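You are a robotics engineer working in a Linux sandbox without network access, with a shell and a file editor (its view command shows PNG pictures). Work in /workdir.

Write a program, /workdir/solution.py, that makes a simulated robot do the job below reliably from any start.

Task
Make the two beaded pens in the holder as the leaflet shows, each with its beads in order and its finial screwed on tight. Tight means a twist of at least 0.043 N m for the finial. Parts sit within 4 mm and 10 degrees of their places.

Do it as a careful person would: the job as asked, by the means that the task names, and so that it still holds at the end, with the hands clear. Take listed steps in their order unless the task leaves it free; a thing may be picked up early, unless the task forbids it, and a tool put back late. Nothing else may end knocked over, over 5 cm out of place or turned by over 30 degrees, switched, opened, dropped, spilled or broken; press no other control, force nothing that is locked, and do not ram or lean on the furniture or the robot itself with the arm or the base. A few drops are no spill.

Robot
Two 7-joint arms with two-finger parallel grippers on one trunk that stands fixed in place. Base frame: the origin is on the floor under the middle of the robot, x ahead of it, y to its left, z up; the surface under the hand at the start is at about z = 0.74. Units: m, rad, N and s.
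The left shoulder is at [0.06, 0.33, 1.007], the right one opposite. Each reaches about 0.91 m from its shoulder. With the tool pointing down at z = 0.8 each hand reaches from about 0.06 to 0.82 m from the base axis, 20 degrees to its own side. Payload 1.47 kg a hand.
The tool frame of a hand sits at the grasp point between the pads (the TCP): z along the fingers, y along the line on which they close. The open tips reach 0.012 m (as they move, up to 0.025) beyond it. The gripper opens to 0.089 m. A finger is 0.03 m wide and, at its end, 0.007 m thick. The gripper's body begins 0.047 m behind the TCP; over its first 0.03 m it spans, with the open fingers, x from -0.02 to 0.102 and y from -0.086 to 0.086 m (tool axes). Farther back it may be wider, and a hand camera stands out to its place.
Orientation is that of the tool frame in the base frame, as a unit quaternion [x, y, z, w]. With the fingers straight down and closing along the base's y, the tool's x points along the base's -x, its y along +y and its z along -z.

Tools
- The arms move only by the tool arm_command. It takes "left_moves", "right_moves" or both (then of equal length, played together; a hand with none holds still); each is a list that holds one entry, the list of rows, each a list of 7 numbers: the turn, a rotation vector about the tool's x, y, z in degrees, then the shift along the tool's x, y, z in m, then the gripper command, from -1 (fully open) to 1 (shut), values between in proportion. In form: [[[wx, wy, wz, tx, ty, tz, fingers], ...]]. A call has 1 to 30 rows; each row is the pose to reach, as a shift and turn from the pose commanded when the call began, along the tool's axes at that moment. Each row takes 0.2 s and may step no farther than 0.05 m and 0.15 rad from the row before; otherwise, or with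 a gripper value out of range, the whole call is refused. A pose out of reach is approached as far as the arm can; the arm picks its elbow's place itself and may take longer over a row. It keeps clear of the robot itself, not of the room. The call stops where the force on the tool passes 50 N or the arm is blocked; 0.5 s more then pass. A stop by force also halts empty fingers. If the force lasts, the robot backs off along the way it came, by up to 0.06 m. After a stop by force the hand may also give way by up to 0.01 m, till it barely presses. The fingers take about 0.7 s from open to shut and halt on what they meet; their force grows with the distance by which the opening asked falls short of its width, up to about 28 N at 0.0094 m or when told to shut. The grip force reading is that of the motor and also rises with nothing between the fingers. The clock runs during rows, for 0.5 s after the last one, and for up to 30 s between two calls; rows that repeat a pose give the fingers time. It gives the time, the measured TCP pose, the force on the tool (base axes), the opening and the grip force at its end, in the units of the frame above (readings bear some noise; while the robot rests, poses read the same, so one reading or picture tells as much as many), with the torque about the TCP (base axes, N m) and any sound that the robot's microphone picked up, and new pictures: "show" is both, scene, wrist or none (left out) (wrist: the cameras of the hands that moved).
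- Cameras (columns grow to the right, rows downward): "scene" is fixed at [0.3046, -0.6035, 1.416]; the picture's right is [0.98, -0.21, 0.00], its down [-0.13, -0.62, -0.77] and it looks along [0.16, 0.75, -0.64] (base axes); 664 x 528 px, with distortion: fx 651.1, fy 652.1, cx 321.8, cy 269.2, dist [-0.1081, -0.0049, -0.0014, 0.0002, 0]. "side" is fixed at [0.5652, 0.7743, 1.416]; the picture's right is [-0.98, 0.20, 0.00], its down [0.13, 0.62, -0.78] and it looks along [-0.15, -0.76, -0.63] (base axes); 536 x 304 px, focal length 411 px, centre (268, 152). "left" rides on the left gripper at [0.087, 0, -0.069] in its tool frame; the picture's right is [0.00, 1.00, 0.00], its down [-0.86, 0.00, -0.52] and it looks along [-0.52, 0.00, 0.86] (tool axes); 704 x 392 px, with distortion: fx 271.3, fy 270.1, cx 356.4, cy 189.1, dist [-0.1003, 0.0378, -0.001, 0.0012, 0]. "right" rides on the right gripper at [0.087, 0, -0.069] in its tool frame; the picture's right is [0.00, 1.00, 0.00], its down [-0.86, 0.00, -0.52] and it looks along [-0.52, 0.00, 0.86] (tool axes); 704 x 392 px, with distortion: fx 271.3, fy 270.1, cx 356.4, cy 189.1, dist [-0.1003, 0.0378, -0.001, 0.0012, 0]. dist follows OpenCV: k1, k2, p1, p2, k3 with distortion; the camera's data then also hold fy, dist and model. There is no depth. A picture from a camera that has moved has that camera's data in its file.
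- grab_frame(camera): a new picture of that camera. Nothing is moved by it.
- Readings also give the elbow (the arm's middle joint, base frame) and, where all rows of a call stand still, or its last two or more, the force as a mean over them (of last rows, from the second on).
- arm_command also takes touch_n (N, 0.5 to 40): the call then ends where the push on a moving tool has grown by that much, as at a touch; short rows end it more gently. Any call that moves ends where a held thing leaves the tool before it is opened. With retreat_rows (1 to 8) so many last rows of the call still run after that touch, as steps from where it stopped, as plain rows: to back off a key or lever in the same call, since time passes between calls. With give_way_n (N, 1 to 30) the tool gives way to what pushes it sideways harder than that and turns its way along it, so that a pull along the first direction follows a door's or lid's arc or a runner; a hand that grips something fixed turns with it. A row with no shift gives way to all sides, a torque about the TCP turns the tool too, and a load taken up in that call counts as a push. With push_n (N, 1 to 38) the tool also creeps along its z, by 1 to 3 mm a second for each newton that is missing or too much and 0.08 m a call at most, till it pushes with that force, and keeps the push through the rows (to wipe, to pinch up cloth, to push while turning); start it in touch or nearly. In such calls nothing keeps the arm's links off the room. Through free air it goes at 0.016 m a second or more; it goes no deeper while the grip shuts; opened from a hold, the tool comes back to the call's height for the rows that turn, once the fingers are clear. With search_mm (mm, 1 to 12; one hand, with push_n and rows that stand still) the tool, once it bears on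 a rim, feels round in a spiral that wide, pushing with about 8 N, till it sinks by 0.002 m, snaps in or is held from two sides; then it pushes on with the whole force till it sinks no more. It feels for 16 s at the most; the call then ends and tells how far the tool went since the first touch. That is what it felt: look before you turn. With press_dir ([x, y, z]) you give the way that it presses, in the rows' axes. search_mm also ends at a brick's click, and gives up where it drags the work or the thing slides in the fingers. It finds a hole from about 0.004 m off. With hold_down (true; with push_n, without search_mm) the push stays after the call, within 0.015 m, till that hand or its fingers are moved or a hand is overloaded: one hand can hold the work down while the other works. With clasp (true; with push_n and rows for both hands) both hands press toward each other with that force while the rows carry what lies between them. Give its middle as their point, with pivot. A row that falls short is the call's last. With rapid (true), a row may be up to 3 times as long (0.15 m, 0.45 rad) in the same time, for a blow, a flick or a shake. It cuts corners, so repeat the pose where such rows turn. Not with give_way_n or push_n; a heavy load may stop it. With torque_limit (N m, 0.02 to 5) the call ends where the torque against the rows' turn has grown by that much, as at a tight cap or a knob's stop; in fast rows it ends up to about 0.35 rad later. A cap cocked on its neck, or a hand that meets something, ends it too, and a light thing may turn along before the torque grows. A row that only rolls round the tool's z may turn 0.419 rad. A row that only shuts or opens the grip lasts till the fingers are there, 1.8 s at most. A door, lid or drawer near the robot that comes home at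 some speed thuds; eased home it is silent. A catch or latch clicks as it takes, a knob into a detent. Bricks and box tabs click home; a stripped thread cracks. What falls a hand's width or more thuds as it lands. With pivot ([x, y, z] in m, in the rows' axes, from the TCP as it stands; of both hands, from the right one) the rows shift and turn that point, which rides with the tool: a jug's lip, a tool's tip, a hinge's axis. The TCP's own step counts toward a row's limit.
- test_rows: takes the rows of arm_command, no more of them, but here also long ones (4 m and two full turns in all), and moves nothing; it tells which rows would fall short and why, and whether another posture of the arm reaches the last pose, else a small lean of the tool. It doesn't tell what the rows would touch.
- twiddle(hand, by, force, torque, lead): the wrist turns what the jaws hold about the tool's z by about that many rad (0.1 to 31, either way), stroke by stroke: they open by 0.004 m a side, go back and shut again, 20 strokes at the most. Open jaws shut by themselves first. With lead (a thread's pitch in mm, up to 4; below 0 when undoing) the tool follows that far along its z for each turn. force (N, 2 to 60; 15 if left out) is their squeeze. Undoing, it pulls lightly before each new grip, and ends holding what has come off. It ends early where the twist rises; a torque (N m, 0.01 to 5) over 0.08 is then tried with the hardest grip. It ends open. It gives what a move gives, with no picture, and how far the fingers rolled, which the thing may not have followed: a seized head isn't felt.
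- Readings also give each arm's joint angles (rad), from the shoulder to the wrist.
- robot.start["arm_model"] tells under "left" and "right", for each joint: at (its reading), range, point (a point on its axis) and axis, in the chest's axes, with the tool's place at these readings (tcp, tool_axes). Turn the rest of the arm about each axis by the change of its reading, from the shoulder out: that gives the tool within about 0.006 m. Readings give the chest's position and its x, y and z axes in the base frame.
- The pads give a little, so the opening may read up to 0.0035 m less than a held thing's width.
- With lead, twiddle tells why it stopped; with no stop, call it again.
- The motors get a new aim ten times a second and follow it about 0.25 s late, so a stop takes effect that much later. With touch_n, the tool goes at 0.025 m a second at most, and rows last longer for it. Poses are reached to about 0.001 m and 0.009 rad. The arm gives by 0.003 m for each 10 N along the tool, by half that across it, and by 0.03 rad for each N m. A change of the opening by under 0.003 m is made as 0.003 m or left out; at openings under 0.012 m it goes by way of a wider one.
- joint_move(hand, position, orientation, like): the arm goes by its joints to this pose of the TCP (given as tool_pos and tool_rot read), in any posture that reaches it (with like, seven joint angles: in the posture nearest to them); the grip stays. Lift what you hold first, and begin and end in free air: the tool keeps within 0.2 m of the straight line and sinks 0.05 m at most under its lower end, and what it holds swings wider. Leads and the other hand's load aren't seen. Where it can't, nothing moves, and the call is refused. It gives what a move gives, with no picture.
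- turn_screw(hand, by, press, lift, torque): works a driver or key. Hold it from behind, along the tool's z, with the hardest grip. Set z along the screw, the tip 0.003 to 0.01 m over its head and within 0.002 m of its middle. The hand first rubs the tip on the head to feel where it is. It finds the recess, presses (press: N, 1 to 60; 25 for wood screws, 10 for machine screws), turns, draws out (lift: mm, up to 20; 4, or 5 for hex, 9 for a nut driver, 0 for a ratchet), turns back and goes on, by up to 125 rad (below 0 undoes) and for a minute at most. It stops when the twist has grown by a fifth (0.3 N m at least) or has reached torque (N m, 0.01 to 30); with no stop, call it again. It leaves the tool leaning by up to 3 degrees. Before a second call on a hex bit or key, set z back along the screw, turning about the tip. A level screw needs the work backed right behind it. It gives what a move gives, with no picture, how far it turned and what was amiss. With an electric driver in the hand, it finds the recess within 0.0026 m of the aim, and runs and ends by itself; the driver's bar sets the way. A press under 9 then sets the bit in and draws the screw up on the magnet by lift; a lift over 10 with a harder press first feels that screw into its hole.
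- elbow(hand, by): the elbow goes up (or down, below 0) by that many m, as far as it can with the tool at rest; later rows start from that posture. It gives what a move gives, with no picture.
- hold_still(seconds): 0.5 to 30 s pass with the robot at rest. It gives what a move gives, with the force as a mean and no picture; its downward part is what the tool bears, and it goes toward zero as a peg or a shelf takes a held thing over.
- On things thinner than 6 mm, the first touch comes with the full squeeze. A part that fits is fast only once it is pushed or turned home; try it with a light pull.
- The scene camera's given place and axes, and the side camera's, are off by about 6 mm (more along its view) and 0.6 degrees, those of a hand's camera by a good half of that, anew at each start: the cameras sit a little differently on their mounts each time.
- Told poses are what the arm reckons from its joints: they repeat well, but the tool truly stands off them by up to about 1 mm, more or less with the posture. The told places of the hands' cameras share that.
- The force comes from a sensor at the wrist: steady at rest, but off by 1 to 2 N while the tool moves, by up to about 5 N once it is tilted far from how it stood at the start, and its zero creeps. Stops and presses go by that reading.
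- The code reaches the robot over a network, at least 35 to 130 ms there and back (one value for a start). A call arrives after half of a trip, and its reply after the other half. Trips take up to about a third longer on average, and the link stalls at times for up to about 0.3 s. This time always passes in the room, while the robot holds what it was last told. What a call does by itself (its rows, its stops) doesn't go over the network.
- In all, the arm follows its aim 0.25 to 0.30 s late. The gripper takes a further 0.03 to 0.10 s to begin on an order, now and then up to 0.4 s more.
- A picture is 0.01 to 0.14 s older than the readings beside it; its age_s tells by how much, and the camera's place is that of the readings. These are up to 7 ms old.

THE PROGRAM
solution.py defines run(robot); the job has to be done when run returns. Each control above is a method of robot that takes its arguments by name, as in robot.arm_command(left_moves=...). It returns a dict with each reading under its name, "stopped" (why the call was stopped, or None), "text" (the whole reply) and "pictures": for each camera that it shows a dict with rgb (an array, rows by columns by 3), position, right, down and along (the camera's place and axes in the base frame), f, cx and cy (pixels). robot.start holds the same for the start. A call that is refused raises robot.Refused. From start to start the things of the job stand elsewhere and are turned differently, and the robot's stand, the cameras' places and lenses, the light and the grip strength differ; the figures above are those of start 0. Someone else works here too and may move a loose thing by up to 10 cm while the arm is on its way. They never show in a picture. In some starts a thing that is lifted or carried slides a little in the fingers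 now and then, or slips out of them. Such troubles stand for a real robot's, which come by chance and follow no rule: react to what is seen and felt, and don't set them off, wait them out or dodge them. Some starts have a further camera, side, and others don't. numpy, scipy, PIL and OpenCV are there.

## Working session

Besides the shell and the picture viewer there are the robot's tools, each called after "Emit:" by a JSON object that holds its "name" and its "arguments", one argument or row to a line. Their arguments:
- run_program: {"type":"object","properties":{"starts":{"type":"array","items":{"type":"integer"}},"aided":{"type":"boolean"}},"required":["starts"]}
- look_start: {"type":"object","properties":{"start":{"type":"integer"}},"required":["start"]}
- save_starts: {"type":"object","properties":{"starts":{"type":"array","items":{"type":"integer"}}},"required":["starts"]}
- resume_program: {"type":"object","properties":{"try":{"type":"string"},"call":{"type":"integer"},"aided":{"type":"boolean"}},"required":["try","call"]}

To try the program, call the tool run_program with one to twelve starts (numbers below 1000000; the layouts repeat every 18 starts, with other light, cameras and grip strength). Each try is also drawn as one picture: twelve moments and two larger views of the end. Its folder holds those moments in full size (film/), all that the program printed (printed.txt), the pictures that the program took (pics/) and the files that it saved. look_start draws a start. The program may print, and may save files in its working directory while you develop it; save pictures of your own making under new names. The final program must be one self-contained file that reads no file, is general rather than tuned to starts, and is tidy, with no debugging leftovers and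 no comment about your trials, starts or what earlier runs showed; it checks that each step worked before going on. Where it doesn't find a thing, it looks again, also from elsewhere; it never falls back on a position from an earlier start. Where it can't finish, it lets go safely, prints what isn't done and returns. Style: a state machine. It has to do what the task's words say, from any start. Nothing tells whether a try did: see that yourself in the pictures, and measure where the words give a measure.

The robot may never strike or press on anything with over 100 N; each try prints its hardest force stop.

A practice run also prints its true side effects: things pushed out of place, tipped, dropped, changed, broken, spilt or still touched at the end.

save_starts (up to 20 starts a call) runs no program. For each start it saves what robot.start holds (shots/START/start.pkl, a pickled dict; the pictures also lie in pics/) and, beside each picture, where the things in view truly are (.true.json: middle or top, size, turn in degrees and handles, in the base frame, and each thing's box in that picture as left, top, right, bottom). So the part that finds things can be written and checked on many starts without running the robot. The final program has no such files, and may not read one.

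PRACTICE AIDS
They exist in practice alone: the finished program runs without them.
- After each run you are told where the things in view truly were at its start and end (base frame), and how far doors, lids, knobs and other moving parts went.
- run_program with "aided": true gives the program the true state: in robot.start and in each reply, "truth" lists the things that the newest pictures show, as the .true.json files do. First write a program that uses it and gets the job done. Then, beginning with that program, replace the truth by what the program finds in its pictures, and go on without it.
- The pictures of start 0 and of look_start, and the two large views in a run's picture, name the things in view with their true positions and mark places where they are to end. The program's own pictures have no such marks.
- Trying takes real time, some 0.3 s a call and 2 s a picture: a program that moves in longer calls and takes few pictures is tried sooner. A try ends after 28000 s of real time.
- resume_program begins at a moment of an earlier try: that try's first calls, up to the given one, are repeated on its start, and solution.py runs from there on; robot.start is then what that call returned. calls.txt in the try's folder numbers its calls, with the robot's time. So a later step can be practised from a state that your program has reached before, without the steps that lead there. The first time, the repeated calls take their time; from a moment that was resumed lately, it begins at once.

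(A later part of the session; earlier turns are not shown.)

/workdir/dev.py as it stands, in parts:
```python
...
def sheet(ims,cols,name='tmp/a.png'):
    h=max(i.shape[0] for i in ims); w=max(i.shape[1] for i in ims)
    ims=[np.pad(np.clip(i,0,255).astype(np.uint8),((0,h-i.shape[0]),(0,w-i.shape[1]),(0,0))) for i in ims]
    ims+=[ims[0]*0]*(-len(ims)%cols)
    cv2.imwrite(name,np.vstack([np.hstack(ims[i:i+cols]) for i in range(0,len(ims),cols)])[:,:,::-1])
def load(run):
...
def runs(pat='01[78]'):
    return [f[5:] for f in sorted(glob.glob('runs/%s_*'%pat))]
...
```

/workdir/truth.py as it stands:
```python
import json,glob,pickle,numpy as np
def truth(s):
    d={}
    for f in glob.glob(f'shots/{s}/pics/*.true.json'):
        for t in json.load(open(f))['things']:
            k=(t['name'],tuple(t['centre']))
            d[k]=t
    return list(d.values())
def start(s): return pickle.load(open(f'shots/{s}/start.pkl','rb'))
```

```bash
cd /workdir && cat src/f_seeing.py src/g_grasps.py
```

```text
# ---------------------------------------------------------------- seeing the parts

# Colours as (log red/green, log blue/green), against a neutral grey.
TINTS = {"red": (1.04, -0.06), "pink": (0.66, 0.30), "purple": (0.45, 0.74), "blue": (-0.77, 0.44), "teal": (-1.02, -0.03),
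         "green": (-0.68, -0.81), "yellow": (0.17, -1.25), "orange": (0.55, -0.79)}
TABLE_TINT = np.array([-0.12, 0.09])
DOME_RADIUS = 0.0074


def tint_of(logs):
    return np.stack([logs[..., 0] - logs[..., 1], logs[..., 2] - logs[..., 1]], -1)


def likeness(colour, contrast):
    """From 0 to 1: how well a pixel fits a colour, given its log ratios to the table beside it."""
    tint, light = tint_of(contrast) + TABLE_TINT, contrast.mean(-1)
    if colour in TINTS:
        along = unit(TINTS[colour])
        depth, aside = tint @ along, np.abs(tint @ [-along[1], along[0]])
        return np.clip((depth - 0.15) / 0.2, 0, 1) * np.clip((0.4 - aside / np.maximum(depth, 0.01)) / 0.18, 0, 1)
    grey = np.clip((0.42 - np.linalg.norm(tint, axis=-1)) / 0.12, 0, 1)
    warmth = contrast[..., 0] - contrast[..., 2]
    if colour == "black":
        return grey * np.clip((-light - 0.35) / 0.4, 0, 1) * np.clip(1 + warmth / 0.15, 0, 1)
    return grey * np.clip((np.maximum(light, 0) + np.maximum(warmth, 0) - 0.04) / 0.2, 0, 1) * np.clip((light + 0.8) / 0.3, 0, 1)


def slopes_of(view):
    """The picture's slopes to the right and downward, relative to the local brightness."""
    if view.slopes is None:
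        smooth = cv2.GaussianBlur(view.rgb, (0, 0), 0.7)
        level = cv2.GaussianBlur(view.rgb.mean(2), (0, 0), 5)[..., None] + 20
        view.slopes = [cv2.Sobel(smooth, cv2.CV_32F, dx, 1 - dx, scale=1 / 8) / level for dx in (1, 0)]
    return view.slopes


def sky_patch(view, pose):
    """The rim of the patch in which a finial's dome mirrors what is above the table; its sides vanish against the table."""
    centre = pose.apply([0, 0, FINIAL.height / 2 - DOME_RADIUS])
    return centre + DOME_RADIUS * unit(unit(view.pose.p - centre) + ring(1, 0))


class Outline:
    """A part's expected outline in a view."""

    def __init__(self, view, part, pose, mirrored_sky):
        self.view, self.colour = view, part.colour
        points = sky_patch(view, pose) if mirrored_sky and part.shape is FINIAL else pose.apply(part.shape.points)
        _, _, self.pixels, self.normals = loop_samples(view, points[silhouette(view, points)], 1.5, 1.0)
        middle = points.mean(0)
        self.middle = view.project(middle)
        self.flow = (view.project(middle + MM * np.eye(3)) - self.middle) / MM

    def evidence(self, shifts):
        """For each shift of the part: the summed strength of the edges on its outline, and how much of it is in sight."""
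        view = self.view
        pixels = self.pixels + (shifts @ self.flow)[:, None]
        right, down = (view.sample(pixels, slope) for slope in slopes_of(view))
        across = right * self.normals[:, :1] + down * self.normals[:, 1:]
        along = down * self.normals[:, :1] - right * self.normals[:, 1:]
        if self.colour in TINTS:
            a, b = TINTS[self.colour]
            direction = np.exp(0.5 * np.array([a, 0, b]))
            direction = unit(direction - direction.mean())
            strength = -across @ direction - 0.5 * np.abs(along @ direction)
        else:
            weigh = np.array([[0.2, 0.2, 0.2], [0.9, 0, -0.9]]).T
            strength = np.linalg.norm(across @ weigh, axis=-1) - 0.7 * np.linalg.norm(along @ weigh, axis=-1)
        strength = np.maximum(strength - 0.002, 0)
        visible = view.sees(pixels)
        return (visible * strength / (strength + 0.025)).mean(1), visible.mean(1)

    def inner(self):
        """Pixels well inside the outline."""
        return np.vstack([self.middle + share * (self.pixels - self.middle) for share in (0.5, 0.7)])

    def contrast(self):
        """Log ratios of the pixels inside the outline to the ground round it, or None where either is hidden."""
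        view, inner = self.view, self.inner()
        outer = np.vstack([self.pixels + reach * np.linalg.norm(self.flow, axis=0).max() * self.normals for reach in (0.008, 0.014)])
        inner, outer = inner[view.sees(inner)], outer[view.sees(outer)]
        if min(len(inner), len(outer)) < 10:
            return None
        return np.log(view.sample(inner) + 8) - np.median(np.log(view.sample(outer) + 8), 0)


def settle(views, part, pose, axes, reach, turns=(0.0,), turn_axis=UP, mirrored_sky=True):
    """The pose near the given one whose outline fits best, and the strength of that outline from 0 to 1.

    The part is shifted along the axes, by up to reach, and turned about its middle."""
    middle = part.shape.points.mean(0)
    step = max(reach / 6, 0.0006)
    turn_step = abs(turns[1] - turns[0]) if len(turns) > 1 else 0.0
    for _ in range(3):
        ticks = np.arange(-round(reach / step), round(reach / step) + 1) * step
        shifts = np.stack(np.meshgrid(*[ticks] * len(axes)), -1).reshape(-1, len(axes)) @ np.asarray(axes, float)
        best = (-1.0, pose)
        for angle in turns:
            rot = turn(angle * np.asarray(turn_axis)) @ pose.r
            turned_pose = Pose(pose.apply(middle) - rot @ middle, rot)
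            strength, seen = np.sum([Outline(view, part, turned_pose, mirrored_sky).evidence(shifts) for view in views], 0)
            scores = strength / np.maximum(seen, 0.5)
            if scores.max() > best[0]:
                best = (float(scores.max()), turned_pose.shifted(shifts[scores.argmax()]))
        score, pose = best
        reach, step, turn_step = step, step / 3, turn_step / 3
        turns = turn_step * np.arange(-2, 3) if turn_step else (0.0,)
    return pose, score


def streak(view, start, end, radius):
    """How clearly a thin line stands out between two points."""
    points = np.linspace(start, end, 24)
    pixels = view.project(points)
    along = unit(pixels[-1] - pixels[0])
    width = radius * view.scale(points[12])
    offsets = np.concatenate([[-width - 2.5, width + 2.5], np.linspace(-width, width, 5)])
    rows = pixels[:, None] + offsets[:, None] * [along[1], -along[0]]
    logs = np.log(view.sample(rows) + 8)
    apart = np.minimum(*(np.linalg.norm(logs[:, 2:] - logs[:, side:side + 1], axis=2) for side in (0, 1))).max(1)
    visible = view.sees(rows).all(1)
    return float((np.minimum(apart / 0.25, 1) * visible).sum() / max(visible.sum(), 8))


class TopView:
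    """The table from above as some views show it: each cell's log ratios to the table round it."""
    CELL = 0.002

    def __init__(self, views, centre, half_x, half_y, level):
        self.grid = level_grid(centre, half_x, half_y, self.CELL, level + 0.009)
        self.layers = []
        for view in views:
            pixels = view.project(self.grid)
            toward = view.pose.p - self.grid
            distance = np.linalg.norm(toward, axis=2)
            steep = toward[..., 2] / distance
            visible = view.sees(pixels) & (steep > 0.5) & (toward @ view.pose.r[:, 2] < -0.4 * distance)
            if visible.sum() < 100:
                continue
            nearest = ndimage.distance_transform_edt(~visible, return_distances=False, return_indices=True)
            colours = view.sample(pixels, cv2.GaussianBlur(view.rgb, (0, 0), 0.7))
            ground = cv2.medianBlur(np.clip(colours[tuple(nearest)], 0, 255).round().astype(np.uint8), 23)
            self.layers.append((np.log((colours + 8) / (ground.astype(np.float32) + 8)), visible * (0.25 * steep / distance) ** 2))

    def likeness(self, colour):
        total = sum((likeness(colour, contrast) * weight for contrast, weight in self.layers), np.zeros(self.grid.shape[:2]))
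        return (total / (sum(weight for _, weight in self.layers) + 0.08)).astype(np.float32)

    def peaks(self, match, count, apart):
        cells = 2 * round(apart / self.CELL) + 1
        rows, columns = np.nonzero((match == ndimage.maximum_filter(match, cells)) & (match > 0.08))
        return [(rows[i], columns[i]) for i in np.argsort(-match[rows, columns])[:count]]

    def spots(self, part, count):
        """Poses at which the part may lie."""
        evidence = self.likeness(part.colour)
        offsets = level_grid([0, 0], 0.0401, 0.0401, self.CELL, 0.0)

        def matched(beyond):
            inside, around = beyond < 0, (beyond > 0.003) & (beyond < 0.009)
            return cv2.filter2D(evidence, -1, (inside / inside.sum() - around / around.sum()).astype(np.float32))

        if part.shape is not BARREL:
            radius = 0.005 if part.shape is FINIAL else part.shape.width / 2
            match = matched(np.linalg.norm(offsets, axis=2) - radius)
            drop = np.array([0, 0, part.shape.height / 2 - 0.009])
            return [Pose(self.grid[at] + drop) for at in self.peaks(match, count, 0.008)]
        directions = np.arange(24) * 7.5 * DEG
        matches = np.array([matched((np.abs(offsets @ about_z(direction))[..., :2] - [0.033, 0.0055]).max(2)) for direction in directions])
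        poses = []
        for at in self.peaks(matches.max(0), count, 0.03):
            for direction in directions[matches[(slice(None), *at)].argmax()] + np.array([0, math.pi]):
                poses.append(lying_pose(*self.grid[at] + 0.033 * heading(direction) - 0.0035 * UP, direction))
        return poses


@dataclass
class Sighting:
    pose: Pose
    outline: float
    colour: float
    mark: float       # a bead's hole or a pen's rod

    @property
    def score(self):
        return self.outline * self.colour * (0.7 + 0.3 * self.mark)


def hole_darkness(view, part, pose):
    """How much darker the hole's mouth on top is than the face round it, from 0 to 1; None where it is hidden."""
    top = part.shape.height / 2
    mouth, face = (view.project(pose.apply(ring(radius, top - sunk, 12))) for radius, sunk in ((0.0008, 0.001), (0.0046, 0)))
    if not view.sees(np.vstack([mouth, face])).all():
        return None
    inside, around = (np.log(view.sample(pixels).max(1) + 8) for pixels in (mouth, face))
    return float(np.clip((np.percentile(around, 30) - inside.mean()) / 0.3, 0, 1))


def best_views(views, point, count):
    """The views that show a point nearest and most nearly from above."""
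    def worth(view):
        toward = view.pose.p - point
        if toward @ view.pose.r[:, 2] > -0.4 * np.linalg.norm(toward):
            return 0
        return view.sees(view.project(point + ring(0.008, 0, 8))).mean() ** 2 * toward[2] ** 2 / np.linalg.norm(toward) ** 3
    return [view for view in sorted(views, key=worth, reverse=True)[:count] if worth(view) > 0.3]


def sight(views, part, pose, reach=0.0036):
    """Fits a part that lies on the table near a pose."""
    shape = part.shape
    views = best_views(views, pose.apply(shape.points.mean(0)), 3)
    if not views:
        return Sighting(pose, 0, 0, 0)
    turns = np.arange(-2, 3) * 3 * DEG if shape is BARREL else np.arange(0, shape.period - 0.01, 10 * DEG) if shape.period else (0.0,)
    pose, outline = settle(views, part, pose, np.eye(3)[:2], reach, turns)
    contrasts = [Outline(view, part, pose, True).contrast() for view in views]
    colours = [likeness(part.colour, contrast).mean() for contrast in contrasts if contrast is not None]
    if shape is BARREL:
        marks = [streak(view, pose.apply([0, 0, 0.012]), pose.apply([0, 0, 0.06]), ROD_RADIUS) for view in views]
    else:
        marks = [mark for mark in (hole_darkness(view, part, pose) for view in views) if mark is not None]
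    mark = float(np.mean(marks)) if marks else 0.5
    return Sighting(pose, outline, float(np.mean(colours)) if colours else 0.0, 1 - mark if shape is FINIAL else mark)


# ---------------------------------------------------------------- choosing grasps, places and viewpoints

HALF_FINGER = 0.015
HOVER = 0.018              # a held part stops this far over the rod or the hole, to be looked at
PEN_ENTRY = 0.040          # a pen is let go with its point this deep in the hole


@dataclass
class Grasp:
    arm: Arm
    stance: Stance
    opening: float
    cost: float = 0.0
    approach: float = 0.045    # the part is approached, and left, along the fingers over this length

    @property
    def above(self):
        return self.stance.shifted(-self.approach * self.stance.pose.r[:, 2])

    def gap(self, obstacles):
        return min(obstacles.gap_to_hand(self.stance.toward(self.above, share).pose, self.opening) for share in (0, 0.5, 1))


def stands_upright(pose):
    return abs(pose.r[2, 2]) > 0.7


def pinch(point, yaw, pitch, inset, height):
    """The stance with the fingertips' lower corner at a height over the table, and the point inset from that corner."""
    sign = 1 if pitch <= 0 else -1
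    corner = np.array([point[0], point[1], TABLE + height]) - sign * inset * heading(yaw)
    return Stance.placing([sign * HALF_FINGER, 0, TIP], corner, yaw, pitch)


def pinches(part, pose, to_mount, square):
    """(stance, width, cost) for the ways to take a part; to be mounted it is held so that the hand can bring it there."""
    shape = part.shape
    if shape is BARREL:
        away = math.atan2(-pose.r[1, 2], -pose.r[0, 2])
        if to_mount:
            return [(pinch(pose.apply([0, 0, -0.007]), away, pitch * DEG, 0, 0.0015), shape.width, abs(pitch + 30) / 10)
                    for pitch in (-30, -40, -22)]
        return [(pinch(pose.apply([0, 0, z]), away + flip, pitch * DEG, 0.006 if pitch else HALF_FINGER, 0.0015),
                 shape.width, abs(pitch) / 15)
                for z in (-0.015, -0.03, -0.045) for flip in (0, math.pi) for pitch in (0, 25, -25)]
    any_yaw = list(square + np.arange(24) * 15 * DEG)
    yaws = list(yaw_of(pose) + np.arange(0, 2 * math.pi - 0.01, shape.period)) if shape.period else any_yaw
    if to_mount:
        return [(pinch(pose.p, yaw, 0, HALF_FINGER, 0.004 if shape is FINIAL else 0.0015), shape.width, 0) for yaw in yaws]
    cover, higher = (0.0025, 0.0035) if shape is DISC else (0.0035, 0.005)
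    choices = [(0, HALF_FINGER + shift, height, 100 * abs(shift) + 400 * height)
               for shift in (0, 0.005, -0.005, 0.009, -0.009, 0.0115, -0.0115) for height in (0.0015, higher)]
    choices += [(pitch * DEG, cover / math.tan(abs(pitch) * DEG), 0.0015, 0.6 + (pitch / 18) ** 2) for pitch in (15, -15, 28, -28, 42, -42)]
    turns = [(yaw, shape.width, 0) for yaw in yaws]
    if shape.period:
        turns += [(yaw, 2 * shape.radius, 2.5) for yaw in any_yaw if abs(wrap(yaw - yaw_of(pose), shape.period)) < 0.3 * shape.period]
    return [(pinch(pose.p, yaw, pitch, inset, height), width, cost + askew)
            for yaw, width, askew in turns for pitch, inset, height, cost in choices]


def upright_pitch(held):
    """The hand's pitch that sets a held part's axis upright."""
    return math.atan2(held.r[0, 2], -held.r[2, 2])


def entering_end(part):
    return np.array([0, 0, -PEN_POINT if part.shape is BARREL else -part.shape.height / 2])


class Planner:
    def __init__(self, bench, arms):
        self.bench, self.arms = bench, arms

    def mouth(self, part, arm):
        """Where a part first meets what takes it: the hole's rim or the rod's top."""
        rise = 0 if part.shape is BARREL else SHOULDER_SEATED + ROD_TOP
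        return arm.holder.apply(HOLES[part.side] + rise * UP)

    def depth(self, part):
        """How far beyond its mouth a part is carried."""
        if part.shape is BARREL:
            return PEN_ENTRY
        return SHOULDER_SEATED + ROD_TOP - self.bench.rise_of(part) + part.shape.height / 2 - 0.0015

    def delivery(self, part, arm, held):
        """The stance from which the arm can mount a part that it holds this way, or None."""
        around = self.bench.obstacles(without=self.bench.pen(part.side))
        pitch, square = upright_pitch(held), yaw_of(arm.holder)
        over = self.mouth(part, arm) + HOVER * UP
        stances = [Stance.placing(held.apply(entering_end(part)), over, square + yaw, pitch)
                   for yaw in np.arange(0, 2 * math.pi - 0.01, part.shape.period or 30 * DEG)]
        for stance in sorted(stances, key=lambda stance: abs(arm.roll(stance)) + 1.5 * abs(math.sin(stance.yaw - square))):
            end = stance.shifted(-(HOVER + self.depth(part)) * UP)
            joints = arm.posture(stance)
            if joints is None or around.gap_to_hand(end.pose, part.shape.width + 0.014) < 0.002:
                continue
            if arm.trace([stance, end], joints, around, Bulk(part.shape.width)) is not None:
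                if arm.way_down(stance, self.bench.obstacles(without=[part]), Bulk(part.shape.width, part.balls(held))):
                    return stance
        return None

    def grasps(self, part, pose, obstacles, to_mount, favoured=None):
        """The grasps that can be made, the best first."""
        found = []
        approach = 0.07 if obstacles.gap_to_balls(part.balls(pose.shifted(0.04 * UP))) < 0.008 else 0.045
        for stance, width, cost in pinches(part, pose, to_mount, yaw_of(self.bench.holder)):
            for slack in (0.014, 0.008):
                opening = width + slack
                gap = Grasp(None, stance, opening, cost, approach).gap(obstacles)
                if gap >= 0.004:
                    break
            if gap < (0.003 if to_mount else 0.0012):
                continue
            cost += 300 * max(0.012 - gap, 0) + 200 * (0.014 - slack)
            for arm in self.arms:
                stretch = np.linalg.norm(stance.pose.apply([0, 0, -0.25]) - arm.kinematics.shoulder)
                strain = 0.4 * abs(arm.roll(stance)) + 15 * max(stretch - 0.6, 0) + 0.8 * (arm is not favoured)
                found.append(Grasp(arm, stance, opening, cost + strain, approach))
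        deliverable = {}
        for grasp in sorted(found, key=lambda grasp: grasp.cost):
            arm = grasp.arm
            if deliverable.get((arm, grasp.stance.pitch)) is False:
                continue
            joints = arm.posture(grasp.above)
            if joints is None or arm.posture(grasp.stance) is None:
                continue
            if arm.trace([grasp.above, grasp.stance], joints, Obstacles(), Bulk(grasp.opening)) is None:
                continue
            held = grasp.stance.pose.inverse() @ pose
            if to_mount and not deliverable.setdefault((arm, grasp.stance.pitch), self.delivery(part, arm, held) is not None):
                continue
            if arm.way_down(grasp.above, obstacles, Bulk(grasp.opening, part.balls(held))):
                yield grasp

    def can_mount(self, part, pose):
        """Whether a part at this pose can be taken and mounted when its turn comes."""
        obstacles = self.bench.obstacles(without=[part], finished=part.shape is not BARREL)
        return next(self.grasps(part, pose, obstacles, True), None) is not None

    def place_aside(self, part, grasp):
        """The stance at which to put a part down where it can then be taken to be mounted, or None."""
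        held = grasp.stance.pose.inverse() @ part.pose
        now, later = self.bench.obstacles(without=[part]), self.bench.obstacles(without=[part], finished=True)
        spots = level_grid([0.5, -0.03], 0.16, 0.33, 0.03, part.pose.p[2]).reshape(-1, 3)
        room = 0.022 if part.shape is BARREL else 0.035
        for spot in sorted(spots, key=lambda spot: np.linalg.norm(spot - part.pose.p)):
            if np.linalg.norm((spot - self.bench.holder.p) * [1, 0.75, 0]) < 0.11:
                continue
            offset = spot - grasp.arm.kinematics.shoulder
            relaxed = math.atan2(offset[1], offset[0]) + math.pi
            for yaw in (grasp.stance.yaw, relaxed, relaxed + 1, relaxed - 1, relaxed + 2, relaxed - 2):
                there = Grasp(grasp.arm, Stance.placing(held.p, spot, yaw, grasp.stance.pitch), grasp.opening)
                pose = there.stance.pose @ held
                if min(now.gap_to_balls(part.balls(pose)), later.gap_to_balls(part.balls(pose))) < room or there.gap(now) < 0.01:
                    continue
                if grasp.arm.posture(there.stance) is None or not grasp.arm.way_down(there.above, now, Bulk(grasp.opening, part.balls(held))):
                    continue
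                if self.can_mount(part, pose):
                    return there
                if part.shape is not BARREL:
                    break
        return None

    def viewpoints(self, target, distance, favoured, pitches=(31, 15, 45, 0), turned_by=0.0, arms=None):
        """(arm, stance) from which a hand's camera sees the target, the handiest first."""
        obstacles = self.bench.obstacles()
        choices = []
        for arm in arms or self.arms:
            offset = target - arm.kinematics.shoulder
            for roll in np.arange(-120, 121, 30) * DEG:
                for rank, pitch in enumerate(pitches):
                    for farther in (0, 0.05, 0.11):
                        stance = viewing(target, math.atan2(offset[1], offset[0]) + math.pi + roll, pitch * DEG, distance + farther)
                        cost = (0.5 * abs(roll - turned_by) + 0.7 * rank + 15 * farther + 1.0 * (arm is not favoured)
                                + 12 * max(np.linalg.norm(offset[:2]) - 0.62, 0))
                        choices.append((cost, arm, stance))
        for _, arm, stance in sorted(choices, key=lambda choice: choice[0]):
            if obstacles.gap_to_hand(stance.pose, LOOKING_OPENING) < 0.015:
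                continue
            if not obstacles.hide_from((stance.pose @ CAMERA).p, target, 0.006) and arm.way_down(stance, obstacles, Bulk(LOOKING_OPENING)):
                yield arm, stance


LOOKING_OPENING = 0.032


def viewing(target, yaw, pitch, distance, aside=(0, -0.12)):
    """The stance that has the target at this distance from the hand's camera, aside from its axis by these slopes."""
    return Stance.placing(CAMERA.apply(distance * unit([*aside, 1])), target, yaw, pitch)
```

```bash
cd /workdir && cat src/h_job.py x_common.py x6.py dev.py t7.py
```

```text
# ---------------------------------------------------------------- the job

FINIAL_PITCH_MM = 0.8
RUN_DOWN_TORQUE, FINAL_TORQUE = 0.08, 0.1
MOST_TRIES = 10
SURVEY_TARGETS = {"left": [(0.40, 0.27), (0.64, 0.27), (0.64, 0.05), (0.40, 0.05)],
                  "right": [(0.40, -0.36), (0.66, -0.36), (0.64, -0.14), (0.40, -0.14)]}


class State(Enum):
    SURVEY = auto()
    CALIBRATE = auto()
    CHOOSE = auto()
    LOCATE = auto()
    PICK = auto()
    SET_ASIDE = auto()
    ALIGN = auto()
    INSERT = auto()
    THREAD = auto()
    START_FINIAL = auto()
    TIGHTEN = auto()
    VERIFY = auto()
    RECOVER = auto()
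    FINISH = auto()
    DONE = auto()


class Job:
    def __init__(self, robot):
        self.robot = robot
        self.arms = [Arm(robot, "left"), Arm(robot, "right")]
        self.bench = Bench()
        self.planner = Planner(self.bench, self.arms)
        self.eyes = Eyes(self.bench)
        self.arm = None          # the arm at work; the other one is parked
        self.part = None         # the part being dealt with
        self.held = None         # its pose in the tool's frame
        self.aside = None        # where it is to be put down, if it cannot be mounted from where it lay
        self.target = None       # the stance that has it just over its hole or rod
        self.cleared = set()
        self.views = []

    def run(self):
        state = State.SURVEY
        while state is not State.DONE:
            try:
                state = getattr(self, state.name.lower())()
            except (Trouble, self.robot.Refused) as trouble:
                print(f"{state.name.lower()}, {self.part or 'at the start'}: {trouble}")
                state = {State.RECOVER: State.FINISH, State.FINISH: State.DONE}.get(state, State.RECOVER)
        undone = [str(part) for part in self.bench.loose()]
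        print("Not done: " + ", ".join(undone) if undone else "Both pens are made.")

    # -- shared moves

    def park(self):
        arm = self.arm
        arm.travel(Stance(np.array([0.32, -0.48 * arm.side, 1.03]), -100 * DEG * arm.side), self.bench.obstacles(), LOOKING_OPENING)

    def use(self, arm):
        if self.arm not in (None, arm):
            self.park()
        self.arm = arm

    def look_at(self, target, distance, **options):
        for arm, stance in self.planner.viewpoints(target, distance, self.arm, **options):
            self.use(arm)
            arm.travel(stance, self.bench.obstacles(), LOOKING_OPENING)
            return arm.look()
        raise Trouble("no hand can get a view")

    def check_grip(self):
        if not -0.003 < self.arm.opening - self.part.shape.width < 0.003:
            raise Trouble(f"the fingers stand at {self.arm.opening / MM:.1f} mm")

    def let_go(self, slack=0.012):
        self.arm.set_opening((self.part.shape.width if self.part else 0.02) + slack)
        self.arm.load, self.held = np.zeros((0, 4)), None

    # -- states

    def survey(self):
        start = self.robot.start
        self.views = [with_hand(View(picture), start[name + "_grip_width"]) if name in SURVEY_TARGETS else View(picture)
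                      for name, picture in start["pictures"].items()]
        holder, _ = find_holder(self.views[:3])
        self.bench.set_fixtures(holder, find_leaflet(self.views[:3], holder))
        self.arm = self.arms[1]
        self.park()
        self.arm = None
        return State.CALIBRATE

    def calibrate(self):
        bench = self.bench
        self.views = []
        for arm in self.arms:
            self.use(arm)
            obstacles = bench.obstacles()
            close = []
            for x, y in SURVEY_TARGETS[arm.name]:
                self.views.append(self.look_at(np.array([x, y, TABLE + 0.07]), 0.21, arms=[arm]))
            offset = bench.holder.p - arm.kinematics.shoulder
            facing = math.atan2(offset[1], offset[0]) + math.pi
            for roll, distance, pitch, aside in ((-125, 0.17, 0, (0, -0.05)), (-60, 0.26, 0, (0.35, -0.15)), (10, 0.17, 10, (-0.2, -0.05)),
                                                 (70, 0.24, 15, (-0.3, -0.2)), (130, 0.19, -10, (0.2, -0.1))):
                stance = arm.drawn_in(viewing(bench.holder.apply(HOLDER_HEIGHT * UP), facing - arm.side * roll * DEG, pitch * DEG, distance, aside), 0)
                if arm.way_down(stance, obstacles, Bulk(LOOKING_OPENING)):
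                    arm.travel(stance, obstacles)
                    close.append(arm.look())
            arm.holder, arm.mount, share = fit_holder(close, bench.holder, np.zeros(6))
            print(arm.name, "holder", mm(arm.holder.p), round(yaw_of(arm.holder) / DEG, 2), mm(arm.mount), round(share, 2), len(close))
            for view in self.views[-4:]:
                view.set_mount(arm.mount)
            self.views += close
            bench.set_fixtures(arm.holder, bench.leaflet)
        self.eyes.find_parts(self.views)
        return State.CHOOSE

    def choose(self):
        """Parts that the standing pens would hem in are moved first; then the leaflet's order holds."""
        loose = self.bench.loose()
        if not loose:
            return State.FINISH
        self.part = loose[0]
        if self.part.shape is BARREL:
            for part in loose:
                if part.shape is BARREL or part.pose is None or part.tries >= 3:
                    continue
                if np.linalg.norm(part.pose.p - self.bench.holder.p) < 0.15 and not self.planner.can_mount(part, part.pose):
                    self.part = part
                    break
        self.part.tries += 1
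        return State.LOCATE if self.part.tries <= MOST_TRIES else State.FINISH

    def locate(self):
        part = self.part
        middle = part.pose.apply([0, 0, -0.02]) if part.shape is BARREL else part.pose.p
        view = self.look_at(middle, 0.2)
        if not self.eyes.locate(view, part):
            raise Trouble("it is not where it was")
        return State.PICK

    def pick(self):
        part, bench = self.part, self.bench
        obstacles = bench.obstacles(without=[part])
        grasp, self.aside = None, None
        if part is bench.loose()[0]:
            grasp = next(self.planner.grasps(part, part.pose, obstacles, True, self.arm), None)
        elif self.planner.can_mount(part, part.pose):
            return State.CHOOSE
        if grasp is None:
            for grasp in islice(self.planner.grasps(part, part.pose, obstacles, False, self.arm), 6):
                self.aside = self.planner.place_aside(part, grasp)
                if self.aside:
                    break
            else:
                raise Trouble("there is no way to take it")
        if grasp.arm is not self.arm:
            self.use(grasp.arm)
        arm = grasp.arm
        arm.travel(grasp.above, bench.obstacles(), grasp.opening)
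        if not self.eyes.still_there(arm.look(), part):
            raise Trouble("it has moved")
        arm.move(grasp.stance.toward(grasp.above, 0.3), touch_n=5)
        if not arm.move(grasp.stance, stride=0.002, touch_n=4):
            if arm.pose.p[2] > grasp.stance.p[2] + 0.002:
                raise Trouble("the fingers met something")
            arm.move(arm.stance.shifted(0.001 * UP))
        self.held = arm.pose.inverse() @ part.pose
        self.held.p[1] = 0
        arm.set_opening(0)
        self.check_grip()
        arm.move(grasp.above)
        self.check_grip()
        arm.load = part.balls(self.held)
        return State.SET_ASIDE if self.aside else State.ALIGN

    def set_aside(self):
        arm, part, there = self.arm, self.part, self.aside
        arm.travel(there.above, self.bench.obstacles(without=[part]))
        self.check_grip()
        arm.look()
        arm.move(there.stance.toward(there.above, 0.25))
        arm.move(there.stance, stride=0.002, touch_n=3)
        part.pose = arm.pose @ self.held
        self.let_go()
        arm.move(there.above)
        return State.CHOOSE

    def align(self):
        arm, part = self.arm, self.part
        stance = self.planner.delivery(part, arm, self.held)
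        if stance is None:
            raise Trouble("it cannot be brought to its place")
        arm.travel(stance, self.bench.obstacles(without=[part]))
        self.check_grip()
        view = arm.look()
        self.held = self.eyes.in_hand(view, part, self.held)
        mouth = self.planner.mouth(part, arm)
        if part.shape is not BARREL:
            mouth = self.eyes.rod_top(view, part, mouth)
        self.target = Stance.placing(self.held.apply(entering_end(part)), mouth, stance.yaw, upright_pitch(self.held))
        return {"barrel": State.INSERT, "finial": State.START_FINIAL}.get(part.shape.name, State.THREAD)

    def insert(self):
        arm = self.arm
        arm.move(self.target.shifted(0.004 * UP))
        if not arm.move(self.target.shifted(-PEN_ENTRY * UP), stride=0.002, touch_n=6):
            raise Trouble("it does not go into the hole")
        self.let_go(0.018)
        self.part.mounted = True
        here = arm.stance
        arm.move(here.shifted(-0.06 * here.pose.r[:, 2]))
        return State.VERIFY

    def thread(self):
        arm, part = self.arm, self.part
        for dx, dy in FEELING:
            over = self.target.shifted(self.target.pose.r @ [dx, dy, 0])
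            arm.move(over.shifted(0.003 * UP))
            if arm.move(over.shifted(-0.008 * UP), stride=0.001, touch_n=2.5):
                break
            print("miss", mm(arm.pose.p - over.p), arm.force)
            arm.move(over.shifted(0.003 * UP))
        else:
            raise Trouble("it does not go onto the rod")
        if not arm.move(over.shifted(-self.planner.depth(part) * UP), stride=0.004, touch_n=4):
            print("early", mm(arm.pose.p - over.p), arm.force)
        self.let_go()
        part.mounted = True
        arm.move(over.shifted(HOVER * UP))
        return State.VERIFY

    def start_finial(self):
        arm = self.arm
        for dx, dy in FEELING:
            over = self.target.shifted(self.target.pose.r @ [dx, dy, 0])
            arm.move(over.shifted(0.003 * UP))
            touched = not arm.move(over.shifted(-0.005 * UP), stride=0.001, touch_n=2)
            print("finial", touched, mm(arm.pose.p - over.p), arm.force)
            low, before = arm.stance, arm.look()
            arm.move(low.shifted(0.003 * UP))
            if touched and self.eyes.pen_follows(before, arm.look(), self.part):
                arm.move(low, stride=0.001, touch_n=3)
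                self.target = low
                return State.TIGHTEN
        raise Trouble("it does not take on the rod")

    def tighten(self):
        arm, part = self.arm, self.part
        rolled = 0.0
        while rolled < 55:
            arm.read(self.robot.twiddle(hand=arm.name, by=14, force=20, torque=RUN_DOWN_TORQUE, lead=FINIAL_PITCH_MM))
            rolled += arm.reply["fingers rolled"]
            arm.aim, arm.asked_opening = arm.pose, arm.opening
            arm.load, self.held = np.zeros((0, 4)), None
            print("rolled", round(rolled, 1), mm(arm.pose.p - self.target.p), round(wrap(arm.stance.yaw - self.target.yaw), 2), arm.stopped)
            if arm.stopped:
                break
            arm.move(self.target.shifted(-rolled / (2 * math.pi) * FINIAL_PITCH_MM * MM * UP))
        arm.read(self.robot.twiddle(hand=arm.name, by=2, force=20, torque=FINAL_TORQUE, lead=FINIAL_PITCH_MM))
        arm.aim, arm.asked_opening = arm.pose, arm.opening
        print("final", arm.reply["fingers rolled"], arm.stopped)
        part.mounted = True
        arm.move(arm.stance.shifted(0.025 * UP))
        return State.VERIFY

    def verify(self):
        if not self.eyes.is_mounted(self.arm.look(), self.part, self.arm.holder):
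            self.part.mounted = False
            raise Trouble("it is not in its place")
        return State.CHOOSE

    def recover(self):
        arm = self.arm
        if self.held is not None and not arm.lost_load:
            arm.move(arm.stance.shifted(0.02 * UP))
        self.let_go(0.018)
        here = arm.stance
        arm.move(here.shifted(-0.04 * here.pose.r[:, 2]))
        self.eyes.search(self, self.part)
        return State.CHOOSE

    def finish(self):
        self.park()
        return State.DONE


FEELING = MM * np.array([(0, 0), (2.2, 0), (-2.2, 0), (0, 2.2), (0, -2.2), (4.4, 0), (-4.4, 0), (2.2, 2.2), (-2.2, -2.2), (2.2, -2.2), (-2.2, 2.2)])


import pickle
LOG=[]
def keep(view,tag,**k):
    LOG.append(dict(tag=tag,rgb=view.rgb.astype(np.uint8),told=(view.told.p,view.told.r),pose=(view.pose.p,view.pose.r),focal=view.focal,centre=view.centre,dist=view.dist,hidden=view.hidden>0,**k))
    return view
def dump(): pickle.dump(LOG,open('log.pkl','wb'))
class Spy:
    """wraps the robot, keeps the truth"""
    def __init__(s,r):
        s._r=r; s.start=r.start; s.Refused=r.Refused; s.truth={}; s.clock=0; s.note(r.start)
    def note(s,rep):
        s.clock=rep.get('clock',s.clock)
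        if rep.get('truth'):
            s.latest=rep['truth']
            for t in rep['truth']:
                if t['name']!='finial': s.truth[t['name']]=t
    def __getattr__(s,n):
        def f(**k):
            if n=='joint_move': print('   [joint_move]',np.round(k['like'],2))
            rep=getattr(s._r,n)(**k); s.note(rep); s.last=rep
            if rep.get('stopped') and 'as was asked' not in rep['stopped'] and 'asked for' not in rep['stopped']: print('   [%s stopped: %s]'%(n,rep['stopped'][:150]))
            return rep
        return f
def mm(v): return np.round(np.asarray(v)*1000,1)
def true_pose(t):
    c=np.array(t['centre'],float); n=t['name']
    if 'pen' in n:
        if t['tilt']<20: return Pose(c+UP*0.0045,about_z(t['yaw']*DEG))
        d=(t['yaw']+180)*DEG; p=c+heading(d)*0.0045
        return lying_pose(p[0],p[1],c[2]+0.0005,d)
    yaw=t['yaw']+(45 if 'cube' in n else 90 if 'hexagon' in n else 0)
    H={'cube':14,'round':14,'disc':8,'hexagon':15}.get(n.split()[1] if ' ' in n else '',15)*MM
    if abs(c[2]-TABLE-H/2)<0.001: c[2]=TABLE+H/2
    return Pose(c,about_z(yaw*DEG))
def true_name(p):
    return 'finial' if p.shape is FINIAL else f'{p.colour} pen barrel' if p.shape is BARREL else f'{p.colour} {p.shape.name} bead'
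def set_truth(bench,T):
    fins=sorted([t for t in T if t['name']=='finial'],key=lambda t:t['centre'][1])
    for p in bench.parts:
        p.pose=true_pose(fins.pop(0) if p.shape is FINIAL else [t for t in T if t['name']==true_name(p)][0])
class Eyes:
    """truth-based"""
    def __init__(s,bench): s.bench=bench
    def T(s,part,near=None):
        c=[t for t in ROBOT.latest if t['name']==true_name(part)]
        if not c: return None
        if part.shape is FINIAL:
            ref=near if near is not None else part.pose.p
            c=[t for t in c if near is not None or t['centre'][2]<0.88]
            c.sort(key=lambda t:np.linalg.norm(np.array(t['centre'])-ref))
        return c[0] if c else None
    def find_parts(s,views):
        T={}
        for t in ROBOT.first+[t for l in LOG for t in l['truth']]: T[t['name'] if t['name']!='finial' else tuple(np.round(np.array(t['centre'][:2])*200))]=t
        set_truth(s.bench,list(T.values()))
    def locate(s,view,part):
        t=s.T(part)
        if t is None: return False
        p=true_pose(t)
        if np.linalg.norm(p.p-part.pose.p)>0.003: print('MOVED',part,mm(part.pose.p),t['centre'],t['tilt'],ROBOT.clock)
        if t['tilt']>20 and part.shape is not BARREL: print('TIPPED',t); part.tries=99; return False
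        part.pose=p; return True
    def still_there(s,view,part):
        t=s.T(part)
        return t is None or np.linalg.norm(true_pose(t).p-part.pose.p)<0.002
    def in_hand(s,view,part,held):
        a=JOB.arm; t=s.T(part,a.pose.apply(held.p)); now=a.pose.inverse()@true_pose(t)
        d=now.p-held.p
        if np.linalg.norm(d)>0.0018 or t['tilt']>2: print('SLID',part,mm(d),t['tilt'],ROBOT.clock)
        return Pose(now.p,held.r) if np.linalg.norm(d)>0.0018 else held
    def rod_top(s,view,part,mouth):
        pen=s.bench.pen(part.side); below=pen[pen.index(part)-1]
        if below.shape is BARREL: return mouth
        t=s.T(below); return np.array([*t['centre'][:2],mouth[2]]) if t else mouth
    def pen_follows(s,a,b,part):
        t=s.T(s.bench.pen(part.side)[-2]); return t['centre'][2]>s.bench.seat(s.bench.pen(part.side)[-2]).p[2]+0.0012
    def is_mounted(s,view,part,holder):
        seat=s.bench.seat(part); t=s.T(part,seat.p)
        if t is None: return False
        d=true_pose(t).p-seat.p
        if np.linalg.norm(d)>0.004: print('OFF',part,mm(d),t['tilt'])
        return np.linalg.norm(d)<0.005
    def search(s,job,part):
        for k in range(2):
            v=job.look_at(np.array([*(part.pose.p[:2] if k else job.arm.pose.p[:2]),TABLE]),0.3)
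            t=s.T(part)
            if t: print('FOUND',t['centre'],t['tilt'],t['yaw']); part.pose=true_pose(t); return
_look=Arm.look
def look(s):
    v=_look(s)
    keep(v,STATE[0],arm=s.name,part=JOB.part and JOB.bench.parts.index(JOB.part),truth=getattr(ROBOT,'latest',None),opening=s.opening,tool=(s.pose.p,s.pose.r),clock=ROBOT.clock,
         held=JOB.held and (JOB.held.p.copy(),JOB.held.r),holder=s.holder and (s.holder.p,s.holder.r),mounted=[p.mounted for p in JOB.bench.parts],
         poses=[p.pose and (p.pose.p,p.pose.r) for p in JOB.bench.parts],mount=s.mount,leaflet=(JOB.bench.leaflet.p,JOB.bench.leaflet.r) if JOB.bench.holder else None)
    LOG[-1]['rgb']=cv2.imencode('.png',LOG[-1]['rgb'])[1]; LOG[-1]['hidden']=np.packbits(LOG[-1]['hidden'])
    return v
Arm.look=look
STATE=['']
def _wrap(name):
    f=getattr(Job,name)
    def g(s): STATE[0]=name; return f(s)
    setattr(Job,name,g)
for _s in State:
    if _s is not State.DONE: _wrap(_s.name.lower())
def run(robot):
    global ROBOT,JOB
    ROBOT=Spy(robot); ROBOT.first=robot.start.get('truth')
    JOB=Job(ROBOT)
    import io,contextlib
    o=io.StringIO()
    try:
        with contextlib.redirect_stdout(o): JOB.run()
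    finally:
        dump(); open('out.txt','w').write(o.getvalue())
        print(' | '.join(l[:110] for l in o.getvalue().split('\n') if l and not l.startswith(('rolled','final','finial True','   [joint','left holder','right holder')))[:900])
import glob,pickle,sys,time,os,json
for _f in sorted(glob.glob('/workdir/src/[a-y]_*.py')): exec(compile(open(_f).read(),_f,'exec'))
from truth import *
def start_views(st):
    return [with_hand(View(p),st[c+'_grip_width']) if c in('left','right') else View(p) for c,p in st['pictures'].items()]
def sheet(ims,cols,name='tmp/a.png'):
    h=max(i.shape[0] for i in ims); w=max(i.shape[1] for i in ims)
    ims=[np.pad(np.clip(i,0,255).astype(np.uint8),((0,h-i.shape[0]),(0,w-i.shape[1]),(0,0))) for i in ims]
    ims+=[ims[0]*0]*(-len(ims)%cols)
    cv2.imwrite(name,np.vstack([np.hstack(ims[i:i+cols]) for i in range(0,len(ims),cols)])[:,:,::-1])
def load(run):
    f=glob.glob(f'runs/{run}*/log.pkl') if isinstance(run,str) else glob.glob(f'runs/{run:03d}_*/log.pkl')
    L=pickle.load(open(f[0],'rb'))
    for l in L:
        if l['rgb'].ndim<3: l['rgb']=cv2.imdecode(l['rgb'],1); l['hidden']=np.unpackbits(l['hidden'])[:392*704].reshape(392,704)
        v=View.__new__(View); v.rgb=l['rgb'].astype(np.float32); v.told=Pose(*l['told']); v.pose=Pose(*l['pose'])
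        v.focal,v.centre,v.dist,v.hidden=l['focal'],l['centre'],l['dist'],l['hidden'].astype(np.float32)
        v.tool=v.told@CAMERA.inverse(); v.slopes=None; l['view']=v
    return L
def crop(v,px,w=60,h=None,k=4):
    h=h or w; x,y=int(px[0]),int(px[1]); im=v.rgb if hasattr(v,'rgb') else v
    im=np.pad(im,((400,400),(400,400),(0,0)))[400+y-h//2:400+y+h//2,400+x-w//2:400+x+w//2]
    return cv2.resize(im,None,fx=k,fy=k,interpolation=cv2.INTER_CUBIC)
class Fake:
    class Refused(Exception): pass
    def __init__(s,n): s.start=start(n)
exec(open('/workdir/x_common.py').read())
def true_bench(n):
    H=pickle.load(open('tmp/holders.pkl','rb'))[n]; LF=pickle.load(open('tmp/leaflets.pkl','rb'))[n]
    b=Bench(); b.set_fixtures(upright_pose(round(H[0]/0.025)*0.025,round(H[1]/0.05)*0.05,TABLE,0),upright_pose(LF[0],LF[1],TABLE,LF[2]))
    set_truth(b,truth(n)); return b
def restore(l,bench=None):
    """bench with the logged fixtures and the true poses at that picture"""
    b=Bench(); h=Pose(*l['holder']) if l.get('holder') else bench.holder
    b.set_fixtures(h,Pose(*l['leaflet']))
    for p,m,q in zip(b.parts,l['mounted'],l['poses']):
        p.mounted=m; p.pose=q and Pose(*q)
    return b
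def runs(pat='01[78]'):
    return [f[5:] for f in sorted(glob.glob('runs/%s_*'%pat))]
def survey_of(L):
    """the calibrated survey views, the bench after them, and the true poses"""
    S=[l for l in L if l['tag']=='calibrate']; first=L[len(S)]; b=restore(first)
    M={}
    for l in L[len(S):]: M.setdefault(l['arm'],l['mount'])
    for l in S: l['view'].set_mount(M[l['arm']])
    return [l['view'] for l in S],b
from dev import *
def tpose(l,part,near):
    c=[t for t in l['truth'] if t['name']==true_name(part)]
    c.sort(key=lambda t:np.linalg.norm(np.array(t['centre'])-near))
    return true_pose(c[0]) if c else None
if __name__=='__main__':
  R={}
  rng=np.random.default_rng(0)
  for r in runs():
    for l in load(r):
        if l['tag'] not in('locate','pick'): continue
        b=restore(l); p=b.parts[l['part']]; v=l['view']; T=tpose(l,p,p.pose.p)
        for blk in b.fixtures[:1]: v.hide(blk.corners,0)
        s=sight([v],p,T.shifted(np.append(rng.uniform(-2,2,2),0)*MM))
        d=(s.pose.p-T.p)*1000; e=v.tool.r.T@d
        dy=wrap(math.atan2(*(T.r.T@s.pose.r)[[1,0],0]),p.shape.period)/DEG if p.shape.period and p.shape is not BARREL else math.degrees(math.acos(min(1,s.pose.r[:,2]@T.r[:,2])))
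        R.setdefault((l['tag'],p.colour,p.shape.name),[]).append((*e[:2],dy,s.outline,s.colour,s.mark))
        if np.linalg.norm(d)>2.2 or s.score<0.15: print(r,l['tag'],p,np.round(d,1),np.round([s.outline,s.colour,s.mark],2))
  for k,x in sorted(R.items()):
    x=np.array(x); print(*k,len(x),'mean',np.round(x[:,:3].mean(0),1),'sd',np.round(x[:,:3].std(0),1),'min',np.round(x[:,3:].min(0),2),'med',np.round(np.median(x[:,3:],0),2))
```

```bash
cd /workdir && ls runs && cat > /tmp/v1.py <<'E'
from dev import *
L=load('018_start7') if False else load(runs()[2])
print(runs())
from collections import Counter
print(Counter(l['tag'] for l in L))
S=[l for l in L if l['tag']=='calibrate']
sheet([cv2.resize(l['rgb'],None,fx=0.62,fy=0.62,interpolation=cv2.INTER_AREA) for l in S],3,'tmp/a.png')
A=[l for l in L if l['tag']=='align']
sheet([l['rgb'][100:392,200:512] for l in A],5,'tmp/b.png')
E
PYTHONPATH=. python /tmp/v1.py
```

```text
002_start0
003_start0
004_start0
005_start0
006_start0
007_start0
008_start0
009_start0
010_start0
011_start0
012_start0
013_start0
014_start0
015_start0
016_start0
017_start1
017_start5
018_start10
018_start11
018_start16
018_start2
018_start3
018_start6
018_start7
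018_start8Traceback (most recent call last):
  File "/tmp/v1.py", line 1, in <module>
    from dev import *
  File "/workdir/dev.py", line 2, in <module>
    for _f in sorted(glob.glob('/workdir/src/[a-y]_*.py')): exec(compile(open(_f).read(),_f,'exec'))
                                                            ~~~~^^^^^^^^^^^^^^^^^^^^^^^^^^^^^^^^^^^^
  File "/workdir/src/a_base.py", line 6, in <module>
    import cv2
ModuleNotFoundError: No module named 'cv2'
```

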